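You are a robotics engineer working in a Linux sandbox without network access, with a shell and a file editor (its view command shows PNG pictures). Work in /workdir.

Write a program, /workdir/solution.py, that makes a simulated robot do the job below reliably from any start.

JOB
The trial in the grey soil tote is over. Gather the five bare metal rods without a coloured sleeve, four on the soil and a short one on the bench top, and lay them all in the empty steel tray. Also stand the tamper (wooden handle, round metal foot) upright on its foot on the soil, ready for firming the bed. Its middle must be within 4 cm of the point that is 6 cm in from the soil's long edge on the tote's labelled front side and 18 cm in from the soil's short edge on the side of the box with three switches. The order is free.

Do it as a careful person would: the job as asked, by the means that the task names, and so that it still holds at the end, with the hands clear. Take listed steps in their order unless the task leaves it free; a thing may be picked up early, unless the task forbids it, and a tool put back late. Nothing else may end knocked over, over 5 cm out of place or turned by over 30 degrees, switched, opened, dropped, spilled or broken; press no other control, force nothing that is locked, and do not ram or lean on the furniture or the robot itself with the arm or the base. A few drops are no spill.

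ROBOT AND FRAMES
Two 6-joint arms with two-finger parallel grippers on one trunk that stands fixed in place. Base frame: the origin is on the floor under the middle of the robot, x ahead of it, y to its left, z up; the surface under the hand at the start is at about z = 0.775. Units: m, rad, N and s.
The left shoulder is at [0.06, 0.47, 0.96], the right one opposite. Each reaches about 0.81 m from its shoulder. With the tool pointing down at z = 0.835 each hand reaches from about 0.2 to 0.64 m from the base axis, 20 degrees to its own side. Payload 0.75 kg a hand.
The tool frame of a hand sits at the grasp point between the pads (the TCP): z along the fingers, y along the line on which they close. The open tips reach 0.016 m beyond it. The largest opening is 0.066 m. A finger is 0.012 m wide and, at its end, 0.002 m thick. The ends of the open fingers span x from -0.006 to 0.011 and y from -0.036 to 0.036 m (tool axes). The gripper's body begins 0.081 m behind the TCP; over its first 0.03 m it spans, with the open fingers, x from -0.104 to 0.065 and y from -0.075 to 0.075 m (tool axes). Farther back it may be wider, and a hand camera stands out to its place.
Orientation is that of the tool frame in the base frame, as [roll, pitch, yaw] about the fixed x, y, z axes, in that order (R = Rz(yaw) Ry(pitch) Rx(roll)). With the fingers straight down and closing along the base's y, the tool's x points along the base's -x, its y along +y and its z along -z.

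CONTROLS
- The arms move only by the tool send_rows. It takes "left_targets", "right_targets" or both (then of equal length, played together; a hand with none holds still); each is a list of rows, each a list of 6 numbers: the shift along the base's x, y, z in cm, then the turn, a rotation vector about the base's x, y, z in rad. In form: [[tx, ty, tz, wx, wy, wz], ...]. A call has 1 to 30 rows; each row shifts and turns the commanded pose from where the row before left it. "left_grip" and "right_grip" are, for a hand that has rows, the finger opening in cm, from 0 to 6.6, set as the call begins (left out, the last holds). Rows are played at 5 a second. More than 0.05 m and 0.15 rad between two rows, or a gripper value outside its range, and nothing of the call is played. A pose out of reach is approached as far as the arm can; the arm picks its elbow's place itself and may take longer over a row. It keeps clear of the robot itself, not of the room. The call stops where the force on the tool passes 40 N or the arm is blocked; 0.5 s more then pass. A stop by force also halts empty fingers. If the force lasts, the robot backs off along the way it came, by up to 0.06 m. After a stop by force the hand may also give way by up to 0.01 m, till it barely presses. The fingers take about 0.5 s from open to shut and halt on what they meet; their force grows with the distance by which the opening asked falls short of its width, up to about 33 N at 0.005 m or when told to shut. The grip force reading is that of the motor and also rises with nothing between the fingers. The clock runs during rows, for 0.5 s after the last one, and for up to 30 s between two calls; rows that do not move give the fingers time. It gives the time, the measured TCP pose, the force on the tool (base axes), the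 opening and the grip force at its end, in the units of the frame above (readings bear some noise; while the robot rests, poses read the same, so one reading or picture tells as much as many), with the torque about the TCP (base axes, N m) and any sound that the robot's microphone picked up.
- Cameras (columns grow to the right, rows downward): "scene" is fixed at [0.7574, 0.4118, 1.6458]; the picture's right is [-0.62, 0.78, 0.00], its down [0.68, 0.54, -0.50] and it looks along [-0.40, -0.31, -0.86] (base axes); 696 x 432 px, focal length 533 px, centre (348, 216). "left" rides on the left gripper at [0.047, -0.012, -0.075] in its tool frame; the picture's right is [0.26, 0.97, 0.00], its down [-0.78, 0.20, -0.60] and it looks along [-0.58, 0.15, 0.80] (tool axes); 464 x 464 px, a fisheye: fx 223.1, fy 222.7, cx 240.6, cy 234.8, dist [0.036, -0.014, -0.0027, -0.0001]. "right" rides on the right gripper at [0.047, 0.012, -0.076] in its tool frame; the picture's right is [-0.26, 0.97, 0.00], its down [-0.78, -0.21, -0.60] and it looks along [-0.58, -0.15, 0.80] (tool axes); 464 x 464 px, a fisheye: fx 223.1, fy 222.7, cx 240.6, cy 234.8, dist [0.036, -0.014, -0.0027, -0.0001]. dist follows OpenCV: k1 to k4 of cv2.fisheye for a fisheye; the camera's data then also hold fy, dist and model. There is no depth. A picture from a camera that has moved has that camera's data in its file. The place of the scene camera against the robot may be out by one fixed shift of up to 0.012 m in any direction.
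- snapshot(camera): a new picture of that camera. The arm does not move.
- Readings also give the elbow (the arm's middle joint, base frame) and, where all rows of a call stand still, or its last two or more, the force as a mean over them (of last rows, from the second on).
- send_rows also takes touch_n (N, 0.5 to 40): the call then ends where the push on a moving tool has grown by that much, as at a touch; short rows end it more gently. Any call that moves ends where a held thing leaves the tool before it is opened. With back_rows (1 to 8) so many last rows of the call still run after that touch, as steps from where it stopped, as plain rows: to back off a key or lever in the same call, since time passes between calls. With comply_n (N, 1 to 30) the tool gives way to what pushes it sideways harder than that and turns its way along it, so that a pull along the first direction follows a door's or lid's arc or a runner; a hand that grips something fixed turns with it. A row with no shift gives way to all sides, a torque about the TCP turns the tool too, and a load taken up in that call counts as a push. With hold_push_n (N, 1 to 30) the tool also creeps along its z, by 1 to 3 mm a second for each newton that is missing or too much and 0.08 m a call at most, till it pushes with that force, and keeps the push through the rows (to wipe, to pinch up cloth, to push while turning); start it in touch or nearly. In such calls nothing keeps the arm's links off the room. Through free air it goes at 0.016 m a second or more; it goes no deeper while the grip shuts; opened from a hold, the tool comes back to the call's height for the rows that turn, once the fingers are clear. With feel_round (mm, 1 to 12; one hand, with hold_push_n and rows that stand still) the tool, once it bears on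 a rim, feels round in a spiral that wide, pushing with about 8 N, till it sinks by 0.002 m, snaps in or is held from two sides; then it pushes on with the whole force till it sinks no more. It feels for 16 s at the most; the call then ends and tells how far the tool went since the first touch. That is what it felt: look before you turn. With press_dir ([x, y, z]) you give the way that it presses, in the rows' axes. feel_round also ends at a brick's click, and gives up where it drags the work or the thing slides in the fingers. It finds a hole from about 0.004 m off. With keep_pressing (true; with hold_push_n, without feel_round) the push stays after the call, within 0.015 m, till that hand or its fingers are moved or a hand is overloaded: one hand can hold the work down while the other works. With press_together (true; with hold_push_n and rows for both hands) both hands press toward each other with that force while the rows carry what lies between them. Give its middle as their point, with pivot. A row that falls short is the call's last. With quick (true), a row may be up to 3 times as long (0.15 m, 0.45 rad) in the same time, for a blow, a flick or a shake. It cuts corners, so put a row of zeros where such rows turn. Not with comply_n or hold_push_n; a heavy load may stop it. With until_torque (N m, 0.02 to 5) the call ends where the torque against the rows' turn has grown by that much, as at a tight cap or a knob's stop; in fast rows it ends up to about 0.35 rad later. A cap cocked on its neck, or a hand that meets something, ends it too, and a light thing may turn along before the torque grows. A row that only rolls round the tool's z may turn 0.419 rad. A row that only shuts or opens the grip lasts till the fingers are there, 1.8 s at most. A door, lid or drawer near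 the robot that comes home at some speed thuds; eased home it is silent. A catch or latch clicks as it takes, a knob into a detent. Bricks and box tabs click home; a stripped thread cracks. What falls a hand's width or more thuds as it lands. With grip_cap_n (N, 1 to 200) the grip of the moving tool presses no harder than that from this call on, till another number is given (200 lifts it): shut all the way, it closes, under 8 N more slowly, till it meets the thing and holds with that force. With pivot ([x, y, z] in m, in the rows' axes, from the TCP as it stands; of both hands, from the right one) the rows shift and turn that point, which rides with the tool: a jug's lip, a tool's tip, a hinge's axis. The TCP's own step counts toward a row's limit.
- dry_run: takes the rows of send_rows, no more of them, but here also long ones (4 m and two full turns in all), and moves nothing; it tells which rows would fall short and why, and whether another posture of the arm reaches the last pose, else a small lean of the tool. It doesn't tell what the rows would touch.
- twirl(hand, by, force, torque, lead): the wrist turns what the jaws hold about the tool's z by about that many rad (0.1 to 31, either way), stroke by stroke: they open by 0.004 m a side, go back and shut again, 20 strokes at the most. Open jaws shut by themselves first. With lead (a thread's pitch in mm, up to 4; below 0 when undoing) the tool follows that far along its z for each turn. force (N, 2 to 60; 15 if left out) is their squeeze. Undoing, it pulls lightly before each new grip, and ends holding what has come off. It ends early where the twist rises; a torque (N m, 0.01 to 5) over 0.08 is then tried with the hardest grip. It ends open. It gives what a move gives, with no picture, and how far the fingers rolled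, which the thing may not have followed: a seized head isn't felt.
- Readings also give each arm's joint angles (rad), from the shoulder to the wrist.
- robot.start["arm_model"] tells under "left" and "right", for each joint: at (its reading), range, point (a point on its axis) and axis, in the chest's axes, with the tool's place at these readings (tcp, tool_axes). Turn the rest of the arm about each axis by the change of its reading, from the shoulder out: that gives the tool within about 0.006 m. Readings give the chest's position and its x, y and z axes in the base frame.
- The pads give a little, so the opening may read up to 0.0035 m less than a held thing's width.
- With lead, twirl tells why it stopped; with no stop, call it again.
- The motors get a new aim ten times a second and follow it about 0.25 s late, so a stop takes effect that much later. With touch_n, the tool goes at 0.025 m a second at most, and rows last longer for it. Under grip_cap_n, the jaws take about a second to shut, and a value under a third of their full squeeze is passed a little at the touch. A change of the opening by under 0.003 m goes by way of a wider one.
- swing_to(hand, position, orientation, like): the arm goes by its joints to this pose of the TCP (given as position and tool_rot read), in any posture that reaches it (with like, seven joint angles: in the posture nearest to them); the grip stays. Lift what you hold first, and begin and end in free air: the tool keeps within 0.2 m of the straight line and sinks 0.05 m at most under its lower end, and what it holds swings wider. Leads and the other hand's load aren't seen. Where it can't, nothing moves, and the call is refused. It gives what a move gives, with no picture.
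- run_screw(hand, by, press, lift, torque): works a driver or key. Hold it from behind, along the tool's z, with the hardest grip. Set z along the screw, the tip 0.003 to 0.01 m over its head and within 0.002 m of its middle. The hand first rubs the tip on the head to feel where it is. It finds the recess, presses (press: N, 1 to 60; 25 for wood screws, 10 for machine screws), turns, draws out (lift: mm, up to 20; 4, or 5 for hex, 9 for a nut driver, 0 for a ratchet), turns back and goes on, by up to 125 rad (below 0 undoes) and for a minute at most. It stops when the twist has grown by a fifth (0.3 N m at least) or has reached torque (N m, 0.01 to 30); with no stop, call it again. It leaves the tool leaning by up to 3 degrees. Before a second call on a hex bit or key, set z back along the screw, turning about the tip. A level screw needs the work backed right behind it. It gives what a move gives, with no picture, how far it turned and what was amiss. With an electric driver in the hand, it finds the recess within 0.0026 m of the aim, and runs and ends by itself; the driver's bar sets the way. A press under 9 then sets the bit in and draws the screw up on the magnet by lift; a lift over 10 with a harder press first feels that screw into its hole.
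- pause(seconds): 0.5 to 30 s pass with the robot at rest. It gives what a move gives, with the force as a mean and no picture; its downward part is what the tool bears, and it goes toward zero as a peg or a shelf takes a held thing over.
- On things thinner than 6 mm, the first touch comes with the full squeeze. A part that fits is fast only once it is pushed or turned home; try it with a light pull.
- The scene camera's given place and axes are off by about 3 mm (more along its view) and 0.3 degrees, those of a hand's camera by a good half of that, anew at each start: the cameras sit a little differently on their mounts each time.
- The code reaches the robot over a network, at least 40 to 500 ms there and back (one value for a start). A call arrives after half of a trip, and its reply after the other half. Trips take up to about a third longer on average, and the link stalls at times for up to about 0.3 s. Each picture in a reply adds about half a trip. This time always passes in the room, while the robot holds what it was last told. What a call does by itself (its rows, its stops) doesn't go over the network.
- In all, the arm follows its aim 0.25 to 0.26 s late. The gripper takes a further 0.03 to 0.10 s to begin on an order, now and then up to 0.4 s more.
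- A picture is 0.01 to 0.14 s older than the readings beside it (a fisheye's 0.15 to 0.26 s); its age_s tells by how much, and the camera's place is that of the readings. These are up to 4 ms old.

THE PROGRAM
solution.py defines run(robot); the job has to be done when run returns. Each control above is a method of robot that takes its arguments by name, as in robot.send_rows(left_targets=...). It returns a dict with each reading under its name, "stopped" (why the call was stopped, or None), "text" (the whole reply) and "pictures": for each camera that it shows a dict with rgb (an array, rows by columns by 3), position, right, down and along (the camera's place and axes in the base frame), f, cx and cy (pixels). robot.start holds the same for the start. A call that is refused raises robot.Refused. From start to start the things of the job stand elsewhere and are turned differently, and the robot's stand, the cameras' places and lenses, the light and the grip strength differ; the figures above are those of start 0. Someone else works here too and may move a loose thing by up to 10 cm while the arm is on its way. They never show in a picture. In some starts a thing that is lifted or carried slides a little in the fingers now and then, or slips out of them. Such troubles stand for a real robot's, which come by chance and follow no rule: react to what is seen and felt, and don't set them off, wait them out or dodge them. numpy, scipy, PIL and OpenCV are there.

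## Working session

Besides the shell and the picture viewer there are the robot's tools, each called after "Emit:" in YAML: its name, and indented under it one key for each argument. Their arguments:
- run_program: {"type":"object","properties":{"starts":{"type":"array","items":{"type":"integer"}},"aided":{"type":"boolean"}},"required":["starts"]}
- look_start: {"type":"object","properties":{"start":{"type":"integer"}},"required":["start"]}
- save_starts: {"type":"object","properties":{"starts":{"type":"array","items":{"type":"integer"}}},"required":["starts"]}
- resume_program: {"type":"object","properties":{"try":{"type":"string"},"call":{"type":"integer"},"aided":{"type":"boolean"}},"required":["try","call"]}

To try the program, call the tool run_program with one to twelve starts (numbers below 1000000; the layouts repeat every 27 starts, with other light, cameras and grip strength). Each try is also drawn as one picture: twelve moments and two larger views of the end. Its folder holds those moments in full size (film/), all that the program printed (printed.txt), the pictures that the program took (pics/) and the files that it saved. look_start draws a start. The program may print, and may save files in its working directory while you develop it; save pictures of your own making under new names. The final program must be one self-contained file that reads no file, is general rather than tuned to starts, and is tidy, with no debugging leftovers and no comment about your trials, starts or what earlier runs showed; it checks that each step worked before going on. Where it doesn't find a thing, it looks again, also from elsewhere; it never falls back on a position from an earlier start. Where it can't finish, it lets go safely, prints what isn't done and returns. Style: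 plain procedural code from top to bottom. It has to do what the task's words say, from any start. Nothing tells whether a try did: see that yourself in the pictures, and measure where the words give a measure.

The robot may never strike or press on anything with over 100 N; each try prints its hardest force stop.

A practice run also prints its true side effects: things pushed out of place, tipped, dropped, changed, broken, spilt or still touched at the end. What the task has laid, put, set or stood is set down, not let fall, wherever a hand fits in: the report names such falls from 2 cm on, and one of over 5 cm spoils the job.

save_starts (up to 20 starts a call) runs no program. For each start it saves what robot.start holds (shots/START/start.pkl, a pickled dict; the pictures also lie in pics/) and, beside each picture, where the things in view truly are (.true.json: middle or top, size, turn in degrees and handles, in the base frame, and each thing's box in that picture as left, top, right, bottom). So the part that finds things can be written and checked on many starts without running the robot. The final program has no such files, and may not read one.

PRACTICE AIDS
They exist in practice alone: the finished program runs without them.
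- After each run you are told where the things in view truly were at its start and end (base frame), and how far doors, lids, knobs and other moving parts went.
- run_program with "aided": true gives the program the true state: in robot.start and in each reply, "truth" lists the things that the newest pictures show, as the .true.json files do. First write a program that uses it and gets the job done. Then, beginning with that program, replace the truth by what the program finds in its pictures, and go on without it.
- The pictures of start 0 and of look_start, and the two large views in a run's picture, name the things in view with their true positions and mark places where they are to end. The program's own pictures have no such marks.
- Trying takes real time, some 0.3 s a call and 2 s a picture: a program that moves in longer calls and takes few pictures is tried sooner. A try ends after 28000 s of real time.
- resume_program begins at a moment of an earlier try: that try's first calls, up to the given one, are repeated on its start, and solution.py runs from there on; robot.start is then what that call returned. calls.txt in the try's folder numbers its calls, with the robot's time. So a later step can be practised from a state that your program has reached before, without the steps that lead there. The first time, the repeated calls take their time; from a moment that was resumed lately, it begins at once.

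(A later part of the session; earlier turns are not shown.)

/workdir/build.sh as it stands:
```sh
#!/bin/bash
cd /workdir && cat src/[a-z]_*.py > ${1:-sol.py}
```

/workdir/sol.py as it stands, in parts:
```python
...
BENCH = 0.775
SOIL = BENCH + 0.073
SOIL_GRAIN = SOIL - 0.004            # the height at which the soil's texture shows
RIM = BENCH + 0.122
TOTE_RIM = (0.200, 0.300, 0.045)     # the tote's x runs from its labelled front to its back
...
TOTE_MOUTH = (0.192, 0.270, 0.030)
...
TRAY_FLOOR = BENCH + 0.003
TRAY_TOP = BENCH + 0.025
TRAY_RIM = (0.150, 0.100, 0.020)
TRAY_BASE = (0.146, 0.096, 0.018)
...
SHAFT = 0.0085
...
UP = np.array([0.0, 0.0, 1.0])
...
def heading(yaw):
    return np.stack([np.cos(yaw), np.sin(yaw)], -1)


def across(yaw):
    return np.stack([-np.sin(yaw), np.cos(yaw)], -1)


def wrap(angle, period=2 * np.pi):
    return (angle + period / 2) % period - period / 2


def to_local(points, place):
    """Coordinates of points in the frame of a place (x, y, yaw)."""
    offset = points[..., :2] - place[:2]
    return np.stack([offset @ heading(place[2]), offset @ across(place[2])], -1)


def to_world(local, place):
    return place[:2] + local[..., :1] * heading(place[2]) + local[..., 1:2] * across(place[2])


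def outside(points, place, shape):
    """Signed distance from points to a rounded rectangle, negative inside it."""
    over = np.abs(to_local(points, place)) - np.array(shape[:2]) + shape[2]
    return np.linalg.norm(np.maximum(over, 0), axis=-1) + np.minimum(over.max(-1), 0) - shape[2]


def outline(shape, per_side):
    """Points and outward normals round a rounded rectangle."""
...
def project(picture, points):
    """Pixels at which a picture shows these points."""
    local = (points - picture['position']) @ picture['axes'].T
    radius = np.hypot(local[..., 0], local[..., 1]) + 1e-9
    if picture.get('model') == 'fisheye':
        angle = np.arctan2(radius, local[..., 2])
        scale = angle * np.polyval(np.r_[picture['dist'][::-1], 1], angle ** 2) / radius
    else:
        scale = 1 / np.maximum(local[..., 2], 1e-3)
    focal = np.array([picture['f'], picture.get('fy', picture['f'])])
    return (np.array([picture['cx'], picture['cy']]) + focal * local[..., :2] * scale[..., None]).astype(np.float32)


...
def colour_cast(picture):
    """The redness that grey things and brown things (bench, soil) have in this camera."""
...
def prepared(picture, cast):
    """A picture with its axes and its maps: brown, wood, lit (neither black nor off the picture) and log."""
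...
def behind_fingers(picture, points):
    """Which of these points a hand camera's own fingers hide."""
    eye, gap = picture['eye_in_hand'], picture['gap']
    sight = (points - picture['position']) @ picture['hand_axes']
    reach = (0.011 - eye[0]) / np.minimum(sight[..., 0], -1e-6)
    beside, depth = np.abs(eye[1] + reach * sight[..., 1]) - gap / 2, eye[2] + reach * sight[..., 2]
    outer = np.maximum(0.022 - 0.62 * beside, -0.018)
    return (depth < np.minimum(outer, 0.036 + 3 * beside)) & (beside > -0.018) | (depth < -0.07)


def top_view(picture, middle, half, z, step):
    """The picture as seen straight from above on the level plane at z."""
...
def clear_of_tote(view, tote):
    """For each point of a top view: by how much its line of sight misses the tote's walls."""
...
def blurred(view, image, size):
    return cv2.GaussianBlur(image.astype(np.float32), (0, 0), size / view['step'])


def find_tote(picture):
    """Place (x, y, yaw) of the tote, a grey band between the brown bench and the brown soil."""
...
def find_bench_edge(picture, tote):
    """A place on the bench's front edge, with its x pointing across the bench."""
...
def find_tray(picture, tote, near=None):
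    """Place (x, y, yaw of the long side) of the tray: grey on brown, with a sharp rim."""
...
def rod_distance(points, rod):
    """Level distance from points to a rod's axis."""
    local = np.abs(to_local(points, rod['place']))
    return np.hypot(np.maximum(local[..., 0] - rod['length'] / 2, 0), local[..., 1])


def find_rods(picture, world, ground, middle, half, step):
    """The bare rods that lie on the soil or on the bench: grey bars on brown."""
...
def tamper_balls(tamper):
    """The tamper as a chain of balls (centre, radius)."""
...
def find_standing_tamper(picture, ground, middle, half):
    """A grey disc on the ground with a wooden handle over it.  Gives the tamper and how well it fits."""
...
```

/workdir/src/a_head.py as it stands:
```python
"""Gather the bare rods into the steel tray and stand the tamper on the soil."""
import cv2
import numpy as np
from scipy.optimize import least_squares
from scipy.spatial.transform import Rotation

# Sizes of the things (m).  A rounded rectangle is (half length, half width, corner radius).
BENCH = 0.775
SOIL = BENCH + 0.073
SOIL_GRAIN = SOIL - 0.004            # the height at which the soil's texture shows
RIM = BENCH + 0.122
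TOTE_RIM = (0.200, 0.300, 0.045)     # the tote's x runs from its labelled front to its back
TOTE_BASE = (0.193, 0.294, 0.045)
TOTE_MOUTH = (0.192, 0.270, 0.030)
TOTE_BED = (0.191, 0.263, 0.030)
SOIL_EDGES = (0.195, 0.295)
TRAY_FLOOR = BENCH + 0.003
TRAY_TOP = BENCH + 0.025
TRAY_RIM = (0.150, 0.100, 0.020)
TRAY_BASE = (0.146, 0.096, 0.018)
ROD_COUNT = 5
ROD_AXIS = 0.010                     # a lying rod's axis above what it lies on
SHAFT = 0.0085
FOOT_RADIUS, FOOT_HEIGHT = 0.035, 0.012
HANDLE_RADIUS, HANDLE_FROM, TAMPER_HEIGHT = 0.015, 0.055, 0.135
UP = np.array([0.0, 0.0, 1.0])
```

View /workdir/v/a.png

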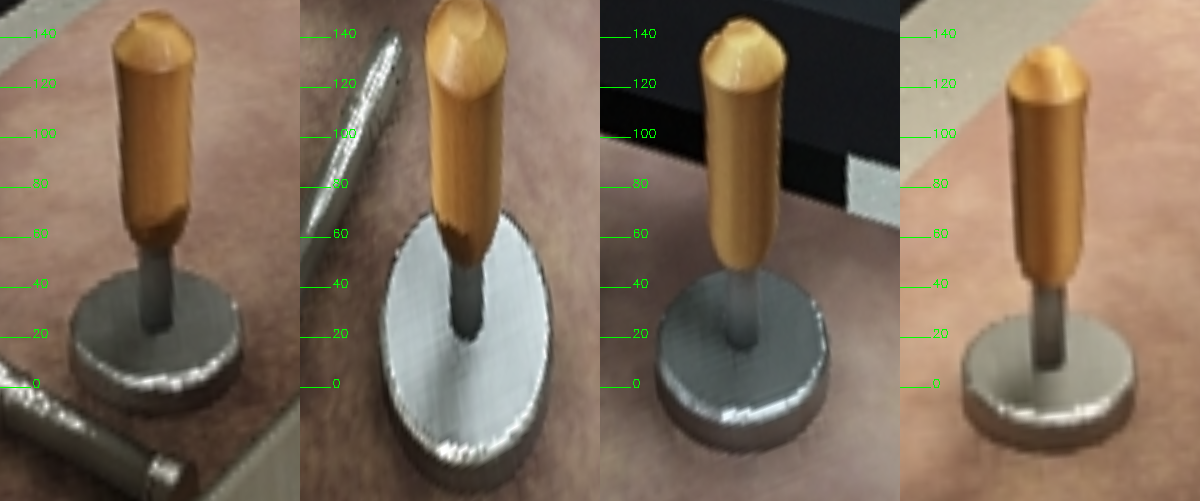

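```bash
cd /workdir && sed -i 's/^HANDLE_RADIUS, HANDLE_FROM, TAMPER_HEIGHT = .*/HANDLE_RADIUS, HANDLE_FROM, TAMPER_HEIGHT = 0.015, 0.048, 0.135/' src/a_head.py && cat >> src/a_head.py <<'E'

# The robot.  A pose is (x, y, z, yaw, roll, pitch) of the TCP: with all angles zero the fingers point down and close
# along y; pitch tips them toward the heading yaw and roll leans them about that heading.
SHOULDER = {'left': np.array([0.06, 0.47, 0.96]), 'right': np.array([0.06, -0.47, 0.96])}
UPPER_ARM, FOREARM, HAND_LENGTH = 0.306, 0.300, 0.200
EASY_REACH, FULL_REACH = 0.570, 0.598       # shoulder to wrist
PARKED = {'left': np.array([0.27, 0.58, 1.08, 0, 0, 0]), 'right': np.array([0.27, -0.55, 1.08, 0, 0, 0])}
WIDE_OPEN = 0.066
PAD = np.array([0.005, 0.0, 0.007])         # where a rod's axis lies between the pads, in tool axes
OVER_RIM = RIM + 0.065                      # height of the TCP on its way across the tote's wall
E
cat > src/e_register.py <<'E'


# ---------------------------------------------------------------- where the hand truly is

def grain(view, tote):
    """The fine texture of the brown ground in a top view (zero elsewhere), and where that ground is."""
    ground = (view['brown'] > 0.5) & view['lit'] & (clear_of_tote(view, tote) > 0.004)
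    ground = cv2.morphologyEx(ground.astype(np.uint8), cv2.MORPH_CLOSE, np.ones((3, 3)))
    ground = cv2.erode(ground, np.ones((5, 5))).astype(np.float32)
    layers = np.dstack([view['log'].mean(-1), 2 * (view['log'][..., 1] - view['log'][..., 2])]) * ground[..., None]
    fine, coarse = [blurred(view, layers, size) / (blurred(view, ground, size)[..., None] + 1e-4)
                    for size in (0.0015, 0.008)]
    return np.clip(fine - coarse, -0.2, 0.2) * ground[..., None], ground


def shifted(picture, change):
    """The picture with its camera shifted by change[:3] and turned by change[3:]."""
    turn = Rotation.from_rotvec(change[3:]).as_matrix()
    return dict(picture, position=picture['position'] + change[:3], axes=picture['axes'] @ turn.T,
                hand_axes=turn @ picture['hand_axes'])


def match_ground(picture, scene, tote, reach):
    """Patches of ground in both pictures: their directions in the hand camera, their places and their likeness."""
    sights, places, likeness = [], [], []
    size, slack = 20, int(reach / 0.001)
    for z in (BENCH, SOIL_GRAIN):
        half = min(0.3, 1.7 * (picture['position'][2] - z) + 0.03)
        view = top_view(picture, picture['position'][:2], (half, half), z, 0.001)
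        mine, my_ground = grain(view, tote)
        theirs, their_ground = grain(top_view(scene, picture['position'][:2], (half, half), z, 0.001), tote)
        theirs = np.pad(theirs, ((slack, slack), (slack, slack), (0, 0)))
        for row in range(size, len(mine) - size, size):
            for column in range(size, len(mine) - size, size):
                patch = np.s_[row - size:row + size + 1, column - size:column + size + 1]
                if my_ground[patch].mean() < 0.45 or their_ground[patch].mean() < 0.35:
                    continue
                window = theirs[row - size:row + size + 1 + 2 * slack, column - size:column + size + 1 + 2 * slack]
                fits = cv2.matchTemplate(window, mine[patch], cv2.TM_CCORR_NORMED)
                i, j = np.unravel_index(np.argmax(fits), fits.shape)
                if fits[i, j] < 0.3 or min(i, j) == 0 or max(i, j) == 2 * slack:
                    continue
                fraction = [(a - c) / (2 * (a - 2 * b + c) - 1e-9) for a, b, c in (fits[i - 1:i + 2, j], fits[i, j - 1:j + 2])]
                point = view['points'][row, column]
                sights.append(picture['axes'] @ (point - picture['position']))
                places.append(point + 0.001 * np.array([i - slack + fraction[0], j - slack + fraction[1], 0]))
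                likeness.append(fits[i, j])
    return np.array(sights), np.array(places), np.array(likeness)


def register(picture, scene, tote, doubt):
    """Correct a hand camera's place by the ground's texture as the scene camera sees it.  None if too little matches."""
    change = np.zeros(6)
    for reach, scales in ((doubt, (0.015, 0.007, 0.003)), (0.007, (0.003, 0.002))):
        sights, places, likeness = match_ground(shifted(picture, change), scene, tote, reach)
        if len(places) < 10:
            return None

        def misses(trial):
            camera = shifted(picture, trial)
            rays = sights @ camera['axes']
            depth = (places[:, 2] - camera['position'][2]) / rays[:, 2]
            return (camera['position'] + rays * depth[:, None] - places)[:, :2]

        for scale in np.repeat(scales, 3):
            weights = likeness / (1 + (np.linalg.norm(misses(change), axis=1) / scale) ** 2)
            change = least_squares(lambda trial: np.r_[(misses(trial) * weights[:, None]).ravel() / 0.002,
                                                       trial[:3] / (doubt / 4), trial[3:] / doubt], change).x
    agreeing = np.linalg.norm(misses(change), axis=1) < 0.003
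    print('      reg', agreeing.sum(), len(agreeing), np.round(change[:3] * 1000, 1), np.round(np.degrees(change[3:]), 1))  # DEV
    return shifted(picture, change) if agreeing.sum() >= 10 and agreeing.mean() > 0.5 else None
E
cat > src/f_arm.py <<'E'


# ---------------------------------------------------------------- the arms

def tool_axes(poses):
    return Rotation.from_euler('ZXY', poses[..., 3:] * [1, 1, -1]).as_matrix() * [-1, 1, -1]


def pose_of(arm, position, axes):
    yaw, roll, pitch = Rotation.from_matrix(axes * [-1, 1, -1]).as_euler('ZXY') * [1, 1, -1]
    return np.r_[position, within_turn(arm, position, yaw), roll, pitch]


def bearing(arm, points):
    offset = points[..., :2] - SHOULDER[arm['side']][:2]
    return np.arctan2(offset[..., 1], offset[..., 0])


def within_turn(arm, points, yaw):
    """The same yaw, counted the way that the wrist can turn to it."""
    return bearing(arm, points) + wrap(yaw - bearing(arm, points))


def posture(arm, poses):
    """For true poses: the distance from shoulder to wrist, and the wrist's three joint angles."""
    axes = tool_axes(poses) @ arm['twist'].T
    wrist = poses[..., :3] - arm['offset'] - HAND_LENGTH * axes[..., 2]
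    to_wrist = wrist - SHOULDER[arm['side']]
    reach = np.linalg.norm(to_wrist, axis=-1)
    at_wrist = np.arccos(np.clip((reach ** 2 + FOREARM ** 2 - UPPER_ARM ** 2) / (2 * reach * FOREARM), -1, 1))
    dip = at_wrist - np.arcsin(to_wrist[..., 2] / reach)
    forearm = Rotation.from_euler('yz', np.stack([dip, bearing(arm, wrist)], -1)).as_matrix()
    hand = np.swapaxes(forearm, -1, -2) @ axes
    return (reach, np.arctan2(hand[..., 1, 2], -hand[..., 2, 2]), np.arccos(np.clip(hand[..., 0, 2], -1, 1)),
            np.arctan2(hand[..., 0, 1], -hand[..., 0, 0]))


def strain(arm, poses):
    """How awkward poses are for the arm: 0 when easy, over 1 when not to be relied on."""
    reach, swivel, bend, spin = posture(arm, poses)
    limits = [(reach - EASY_REACH) / (FULL_REACH - EASY_REACH), (0.3 - reach) / 0.06, (np.abs(swivel) - 1.6) / 0.6,
              (0.55 - bend) / 0.25, (bend - 1.95) / 0.15, (np.abs(spin) - 2.6) / 0.3]
    return np.clip(np.maximum.reduce(limits), 0, None)


def take_readings(arm, reply):
    side = arm['side']
    arm['read_position'] = np.array(reply[side + '_position'], float)
    arm['read_axes'] = Rotation.from_euler('xyz', reply[side + '_tool_rot']).as_matrix()
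    arm['pose'] = pose_of(arm, arm['read_position'] + arm['offset'], arm['read_axes'] @ arm['twist'])
    arm['gap'], arm['push'] = reply[side + '_finger_gap'], np.array(reply[side + '_contact_force'], float)
    arm['reply'] = reply


def rows_between(start, goal, pace):
    """Rows from one pose to another, easing in and out."""
    turn = np.abs(goal[3:] - start[3:]).sum()
    count = int(np.ceil(max(np.linalg.norm(goal[:3] - start[:3]) / pace, turn / 0.085, 1e-3)))
    share = np.linspace(0, 1, count + 1)
    poses = start + (0.7 * share + 0.15 * (1 - np.cos(np.pi * share)))[:, None] * (goal - start)
    axes = tool_axes(poses)
    turns = Rotation.from_matrix(axes[1:] @ np.swapaxes(axes[:-1], 1, 2)).as_rotvec()
    return np.c_[100 * np.diff(poses[:, :3], axis=0), turns].tolist()


def play(robot, arm, rows, grip=None, **options):
    """Send rows.  Tells whether they all ran."""
    if grip is not None:
        options[arm['side'] + '_grip'] = 100 * float(np.clip(grip, 0, WIDE_OPEN))
    for first in range(0, len(rows), 30):
        reply = robot.send_rows(**{arm['side'] + '_targets': rows[first:first + 30]}, **options)
        take_readings(arm, reply)
        dev_move(arm, reply, rows, options)  # DEV
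        if reply['stopped']:
            return False
    return True


def glide(robot, arm, goals, pace=0.03, **options):
    """Move from where the hand is through these poses.  Tells whether it ran to the end."""
    rows, start = [], arm['pose']
    for goal in goals:
        rows += rows_between(start, goal, pace)
        start = goal
    return play(robot, arm, rows + [[0.0] * 6], **options)


def settle(robot, arm, goal, level=0.002, height=0.006):
    """Move to a pose and make up for what the soft joints leave undone."""
    for _ in range(5):
        miss = goal - arm['pose']
        if np.linalg.norm(miss[:2]) < level and abs(miss[2]) < height and np.abs(miss[3:]).max() < 0.03:
            return True
        if not glide(robot, arm, [goal], pace=0.02):
            return False
    return np.linalg.norm((goal - arm['pose'])[:2]) < 3 * level and abs(goal[2] - arm['pose'][2]) < 2.5 * height


def set_fingers(robot, arm, gap):
    return play(robot, arm, [[0.0] * 6] * 2, grip=gap)


def hand_picture(robot, arm, world, doubt=0.025):
    """Look through the hand's camera and learn from the picture where the hand truly is."""
    side = arm['side']
    picture = prepared(robot.snapshot(camera=side)['pictures'][side], arm['cast'])
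    eye = (picture['position'] - arm['read_position']) @ arm['read_axes']
    hand_axes = arm['read_axes'] @ arm['twist']
    picture.update(position=arm['read_position'] + arm['offset'] + hand_axes @ eye, hand_axes=hand_axes,
                   axes=picture['axes'] @ arm['read_axes'] @ hand_axes.T, eye_in_hand=eye, gap=arm['gap'])
    found = register(picture, world['scene'], world['tote'], doubt if arm['located'] else 0.06)
    if found is None:
        return dict(picture, located=False)
    arm.update(offset=found['position'] - found['hand_axes'] @ eye - arm['read_position'],
               twist=arm['read_axes'].T @ found['hand_axes'], located=True)
    take_readings(arm, arm['reply'])
    dev_look(arm, found, world)  # DEV
    return dict(found, located=True)
E
cat > src/g_plan.py <<'E'


# ---------------------------------------------------------------- choosing poses

def finger_points(gap):
    share = np.linspace(0, 1, 11)[:, None]
    corners = [np.c_[x + dx * share, side * (gap / 2 + thick * (0.003 + 0.035 * share)), 0.016 - 0.08 * share]
               for x, dx in ((-0.003, -0.016), (0.011, 0.013)) for side in (-1, 1) for thick in (0, 1)]
    return np.vstack(corners)


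def body_points():
    face = np.stack(np.meshgrid(np.linspace(-0.104, 0.065, 13), np.linspace(-0.075, 0.075, 11)), -1).reshape(-1, 2)
    border = outline((0.085, 0.075, 0.01), (6, 6))[0] - [0.02, 0]
    wrist = outline((0.045, 0.045, 0.045), (0, 0))[0]
    return np.vstack([np.c_[ring, np.full(len(ring), z)] for ring, z in
                      ((face, -0.081), (border, -0.111), (wrist, -0.15), (wrist, -0.2), (wrist, -0.24))])


def placed(poses, points):
    return poses[:, None, :3] + points @ np.swapaxes(tool_axes(poses), 1, 2)


def beside_or_over(level, height):
    """Distance from a column, given the level distance from its side and the height over its top."""
    return np.hypot(np.maximum(level, 0), np.maximum(height, 0)) + np.minimum(np.maximum(level, height), 0)


def room_at(points, world, tamper=True):
    """Least distance of each set of points from the tote's walls, the tray's rim and the tamper."""
    z = points[..., 2]
    wall = np.maximum(outside(points, world['tote'], TOTE_RIM), -outside(points, world['tote'], TOTE_MOUTH))
    rim = np.abs(outside(points, world['tray'], TRAY_RIM) + 0.003) - 0.003
    room = np.minimum(beside_or_over(wall, z - RIM), beside_or_over(rim, z - TRAY_TOP))
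    if tamper and world['tamper'] is not None:
        for centre, radius in tamper_balls(world['tamper'])[::2]:
            level = np.linalg.norm(points[..., :2] - centre[:2], axis=-1)
            room = np.minimum(room, beside_or_over(level - radius, z - centre[2] - radius - 0.008))
    return room.min(-1)


def ground_under(points, world):
    in_tote = outside(points, world['tote'], TOTE_MOUTH) < 0
    return np.where(in_tote, SOIL, np.where(outside(points, world['tray'], TRAY_RIM) < 0, TRAY_FLOOR, BENCH))


def crowding(poses, world, gap, tamper=True):
    """How tight the room is for the hand at these poses: 0 when free, over 1 when it would touch something."""
    body = placed(poses, body_points())
    over_ground = (body[..., 2] - ground_under(body, world)).min(-1) - 0.012
    body_room = np.minimum(room_at(body, world), over_ground)
    finger_room = room_at(placed(poses, finger_points(gap)), world, tamper)
    return np.clip(np.maximum(1 - body_room / 0.02, 1 - finger_room / 0.008), 0, None)


def grid(*axes):
    return [values.ravel() for values in np.meshgrid(*axes, indexing='ij')]


def poses_at_rod(arm, spots, ground, yaw, roll, pitch):
    """Poses with the pads round a rod's axis at these spots and the lowest fingertip on the ground."""
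    poses = np.c_[spots, np.zeros(len(spots)), within_turn(arm, spots, yaw), roll, pitch]
    poses[:, :2] -= (tool_axes(poses) @ PAD)[:, :2]
    poses[:, 2] = ground - placed(poses, finger_points(2 * SHAFT))[..., 2].min(-1)
    return poses


def raised(arm, pose, z, may_pitch=0.12):
    """The pose above this one at height z, leaning as much more as the arm needs to get there."""
    roll, pitch = grid(np.linspace(-0.45, 0.45, 19), np.linspace(-may_pitch, may_pitch, 7))
    poses = np.r_[pose[:2], z, pose[3:]] + np.c_[np.zeros((len(roll), 4)), roll, pitch]
    return poses[np.argmin(strain(arm, poses) ** 2 + 0.5 * roll ** 2 + 5 * pitch ** 2 + 1e-3 * np.abs(roll))]


def cheapest(poses, costs, extra_costs, shortlist=400):
    """The best of the candidates; the dearer extra costs are worked out for the promising ones only."""
    best, best_cost, order = None, np.inf, np.argsort(costs)
    for first in range(0, len(order), shortlist):
        chosen = order[first:first + shortlist]
        if costs[chosen[0]] >= best_cost:
            break
        totals = costs[chosen] + extra_costs(poses[chosen])
        if totals.min() < best_cost:
            best, best_cost = chosen[np.argmin(totals)], totals.min()
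    return best, best_cost


def penalty(level):
    """Cost of a strain or a crowding: slight while well under 1, forbidding beyond."""
    return level ** 2 + 10 * (level > 1)


def plan_rod_grasp(arm, world, rod):
    """The pose in which to grip a rod, near its middle and clear of its head, and the cost of that pose."""
    flip, shift, roll, pitch = grid([0, 1], np.linspace(-0.012, 0.036, 9), np.linspace(-0.36, 0.36, 7),
                                    np.linspace(-0.3, 0.95, 26))
    spots = rod['place'][:2] + shift[:, None] * heading(rod['place'][2])
    poses = poses_at_rod(arm, spots, rod['ground'], rod['place'][2] + np.pi * flip, roll, pitch)
    over_head = np.where(flip, -pitch, pitch)
    clear_of_head = 0.06 - rod['length'] / 2 + 0.016 * np.tan(np.clip(over_head, 0, None))
    higher = poses + [0, 0, 0.06, 0, 0, 0]
    costs = (penalty(np.maximum(strain(arm, poses), strain(arm, higher))) + 0.6 * pitch ** 2 + 5 * roll ** 2
             + (shift / 0.03) ** 2 + (np.maximum(clear_of_head - shift, 0) / 0.008) ** 2
             + 0.05 * (poses[:, 3] - bearing(arm, spots)) ** 2)
    best, cost = cheapest(poses, costs, lambda some: penalty(crowding(some, world, 0.03)))
    return poses[best], cost


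def way_strain(arm, start, goals):
    """The greatest strain on the straight ways from one pose to each of the goals."""
    return np.max([strain(arm, start + share * (goals - start)) for share in (0.5, 0.75, 1.0)], axis=0)


def plan_lay(arm, world, held):
    """The pose in which to lay the held rod into the tray, beside the others, and the cost of that pose."""
    tray = world['tray']
    quarter, along, aside, roll, ease = grid(range(4), np.linspace(-0.11, 0.11, 45), np.linspace(-0.06, 0.06, 9),
                                             np.linspace(-0.36, 0.36, 5), [0, 0.07, 0.14])
    middles, yaw = to_world(np.c_[along, aside], tray), tray[2] + quarter * np.pi / 2
    axis = middles[:, None] + np.linspace(-0.5, 0.5, 7)[:, None] * held['length'] * heading(yaw)[:, None]
    margin = -outside(axis, tray, TRAY_BASE).max(-1)
    spacing = np.min([rod_distance(axis, rod).min(-1) for rod in world['laid']] + [np.full(len(yaw), 1.0)], axis=0)
    poses = poses_at_rod(arm, middles + held['shift'] * heading(yaw), TRAY_FLOOR, yaw, roll,
                         held['pitch'] - np.sign(held['pitch']) * ease)
    high = poses.copy()
    high[:, 2] = OVER_RIM
    costs = (penalty(np.clip((0.024 - margin) / 0.018, 0, None)) + penalty(np.clip((0.05 - spacing) / 0.026, 0, None)) * 3
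             + penalty(np.maximum(strain(arm, poses), strain(arm, high))) + 2 * roll ** 2 + 12 * ease ** 2
             + 1.5 * (quarter % 2 == 0) + 4 * (0.11 + world['fill'] * along) + (aside / 0.03) ** 2 * (quarter % 2)
             + 0.03 * (poses[:, 3] - bearing(arm, middles)) ** 2)
    best, cost = cheapest(poses, costs, lambda some: penalty(crowding(some, world, 0.028)))
    return poses[best], cost
E
cat > src/x_dev.py <<'E'


def dev_move(arm, reply, rows, options):  # DEV
    p = arm['pose']  # DEV
    print('  %5.1f %s n%d' % (reply['time'], arm['side'][0], len(rows)), np.round(p[:3] * 1000, 1), np.round(np.degrees(p[3:]), 1), 'L%.3f' % posture(arm, p)[0], 'F', np.round(arm['push']).astype(int), 'g%.1f' % (arm['gap'] * 1000), reply[arm['side'] + '_gripper_force'], {k: v for k, v in options.items() if 'grip' not in k} or '', reply['stopped'] or '', [l for l in reply['text'].split('\n') if not l.startswith(('left', 'right', 'time', 'chest', 'stop'))] or '')  # DEV
def dev_look(arm, picture, world):  # DEV
    print('      off', np.round(arm['offset'] * 1000, 1), 'twist', np.round(np.degrees(Rotation.from_matrix(arm['twist']).as_rotvec()), 1), 'world', np.round(np.degrees(arm['read_axes'] @ Rotation.from_matrix(arm['twist']).as_rotvec()), 1))  # DEV
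def dev_truth(robot, word):  # DEV
    for t in robot.snapshot(camera='scene').get('truth', []) if 'truth' in robot.start else []:  # DEV
        if 'centre' in t and word in t['name']: print('      TRUE', t['name'], t['centre'], t['yaw'], t['tilt'])  # DEV
E
cat > src/h_job.py <<'E'


def run(robot):
    np.set_printoptions(suppress=True, linewidth=250)
    arms = {}
    for side in ('left', 'right'):
        arms[side] = dict(side=side, offset=np.zeros(3), twist=np.eye(3), located=False, cast=colour_cast(robot.start['pictures'][side]))
        take_readings(arms[side], robot.start)
    for side in ('right', 'left'):
        glide(robot, arms[side], [PARKED[side]], pace=0.04)
    raw = robot.snapshot(camera='scene')['pictures']['scene']
    cast = colour_cast(raw)
    scene = prepared(raw, cast)
    tote = find_tote(scene)[0]
    front = to_world(np.array([-0.4, 0]), tote)
    world = dict(scene=scene, tote=tote, edge=find_bench_edge(scene, tote), tray=find_tray(scene, tote)[0], laid=[])
    world['tamper'] = find_standing_tamper(scene, BENCH, front, (0.17, 0.5))[0]
    world['fill'] = 1 if heading(world['tray'][2]) @ [0.5, -1] > 0 else -1
    rods = find_rods(scene, world, SOIL, tote[:2], (0.21, 0.3), 0.0015)[:4]
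    rods.sort(key=lambda r: -r['place'][1])
    rods += find_rods(scene, world, BENCH, front, (0.21, 0.42), 0.0015)[:1]
    arm = arms['left']
    for rod in rods:
        print('ROD', rod)
        grasp, cost = plan_rod_grasp(arm, world, rod)
        over = raised(arm, grasp - np.r_[0.02 * heading(grasp[3]), 0, 0, 0, 0], OVER_RIM)
        glide(robot, arm, [raised(arm, over, 1.0), over], grip=0.028)
        hand_picture(robot, arm, world)
        grasp, cost = plan_rod_grasp(arm, world, rod)
        print('grasp', np.round(grasp, 3), cost, strain(arm, grasp), crowding(grasp[None], world, 0.03))
        if cost > 10: continue
        settle(robot, arm, grasp + [0, 0, 0.04, 0, 0, 0])
        pic = hand_picture(robot, arm, world, 0.012)
        seen = find_rods(pic, world, rod['ground'], rod['place'][:2], (0.11, 0.11), 0.001)
        seen = [r for r in seen if rod_distance(r['place'], rod) < 0.012]
        print('seen', seen)
        if not seen: glide(robot, arm, [over]); continue
        side = to_local(grasp + np.r_[tool_axes(grasp) @ PAD, 0, 0, 0], seen[0]['place'])[1]
        grasp[:2] -= side * across(seen[0]['place'][2])
        grasp[3] += wrap(seen[0]['place'][2] - grasp[3], np.pi)
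        print('side', side, np.round(grasp, 4))
        settle(robot, arm, grasp + [0, 0, 0.03, 0, 0, 0], 0.0012)
        for h in (0.02, 0.01):
            glide(robot, arm, [grasp + [0, 0, h, 0, 0, 0]])
        play(robot, arm, [[0.0] * 6] * 8, hold_push_n=3, press_dir=[0, 0, -1])
        print(arm['reply']['text'].split('chest axes')[1])
        robot.snapshot(camera='left')
        set_fingers(robot, arm, 0)
        held = dict(length=rod['length'], pitch=arm['pose'][5], shift=(arm['pose'][:2] + (tool_axes(arm['pose']) @ PAD)[:2] - rod['place'][:2]) @ heading(grasp[3]))
        print(held)
        up = arm['pose'] + np.r_[0.006 * heading(grasp[3]), 0.055, 0, 0, 0]
        glide(robot, arm, [up, raised(arm, up, OVER_RIM)], pace=0.015)
        settle(robot, arm, raised(arm, up, OVER_RIM), 0.01, 0.012)
        robot.snapshot(camera='left'); dev_truth(robot, 'metal')
        lay, cost = plan_lay(arm, world, held)
        print('lay', np.round(lay, 3), cost, strain(arm, lay), crowding(lay[None], world, 0.03))
        glide(robot, arm, [raised(arm, lay, OVER_RIM)], pace=0.025)
        hand_picture(robot, arm, world)
        settle(robot, arm, lay + [0, 0, 0.05, 0, 0, 0], 0.004, 0.01)
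        hand_picture(robot, arm, world, 0.012)
        settle(robot, arm, lay + [0, 0, 0.02, 0, 0, 0], 0.003, 0.006)
        play(robot, arm, [[0.0] * 6] * 10, hold_push_n=3, press_dir=[0, 0, -1])
        set_fingers(robot, arm, arm['gap'] + 0.012)
        glide(robot, arm, [arm['pose'] + [0, 0, 0.05, 0, 0, 0], raised(arm, lay, OVER_RIM)], pace=0.02)
        c = lay[:2] + (tool_axes(lay) @ PAD)[:2] - held['shift'] * heading(lay[3])
        world['laid'].append(dict(place=np.r_[c, lay[3]], length=rod['length']))
        print('laid at', c, np.degrees(lay[3]))
        glide(robot, arm, [np.r_[world['tray'][:2] + [0.04, 0], 0.99, 0, 0, -0.1]], grip=0.066)
        hand_picture(robot, arm, world); dev_truth(robot, 'metal')
    glide(robot, arm, [PARKED['left']], pace=0.04)
    robot.snapshot(camera='scene')
E
./build.sh; ./build.sh solution.py; python3 - <<'E'
from sol import *;from tr import *;import time
s=start(2);arm=dict(side='left',offset=np.zeros(3),twist=np.eye(3));take_readings(arm,s);print(arm['pose'],posture(arm,arm['pose']),s['left_joint angles'])
print(posture(arm,np.array([0.35,0.157,0.87,0.35,0,0.3])), 'expect -0.36 0.946 1.504')
world=dict(tote=np.array([0.79,0.145,0]),tray=np.array([0.444,0.221,np.radians(106)]),tamper=dict(foot=np.array([0.328,-0.012,BENCH]),axis=UP),laid=[],fill=-1)
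np.set_printoptions(suppress=True,precision=3)
for pl,L,g in(([0.672,0.306,0.05],0.128,SOIL),([0.676,0.158,-0.02],0.136,SOIL),([0.444,-0.017,0],0.112,BENCH)):
    t=time.time();p,c=plan_rod_grasp(arm,world,dict(place=np.array(pl),length=L,ground=g));print(p,c,strain(arm,p),crowding(p[None],world,0.03),time.time()-t)
    t=time.time();p,c=plan_lay(arm,world,dict(length=L,pitch=p[5],shift=0));print('  ',p,c,strain(arm,p),crowding(p[None],world,0.03),time.time()-t)
E
```

```text
[ 0.3485      0.2911      1.0923     -0.00162499  0.00359251 -0.00900006] (np.float64(0.47639720615026704), np.float64(-0.0016747611415082804), np.float64(1.67816513238621), np.float64(-0.5526525200862286)) [0.553, -0.056, 0.0, 1.529, 0.002, 1.677, 0.552]
(np.float64(0.41983542869562734), np.float64(0.3586258407055056), np.float64(0.9492662485565485), np.float64(-1.510857555043726)) expect -0.36 0.946 1.504
[0.679 0.306 0.867 0.05  0.    0.45 ] 0.3044380314614357 0.0 [0.257] 0.2114548683166504
   [0.415 0.326 0.799 0.279 0.18  0.45 ] 0.07803136712269482 0.0 [0.] 0.5603141784667969
[ 0.68   0.158  0.867 -0.02   0.     0.8  ] 1.6134566397748982 0.012992125214292657 [0.998] 0.18638277053833008
   [0.416 0.317 0.797 0.279 0.    0.73 ] 0.18725881272308983 0.05799206671669166 [0.267] 0.4601578712463379
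[ 0.454 -0.015  0.795 -0.    -0.24   0.2  ] 0.4162563147782735 0.0 [0.] 0.18494296073913574
   [0.418 0.323 0.796 0.279 0.    0.2  ] 0.03364234510491675 0.0 [0.] 0.4466719627380371
```

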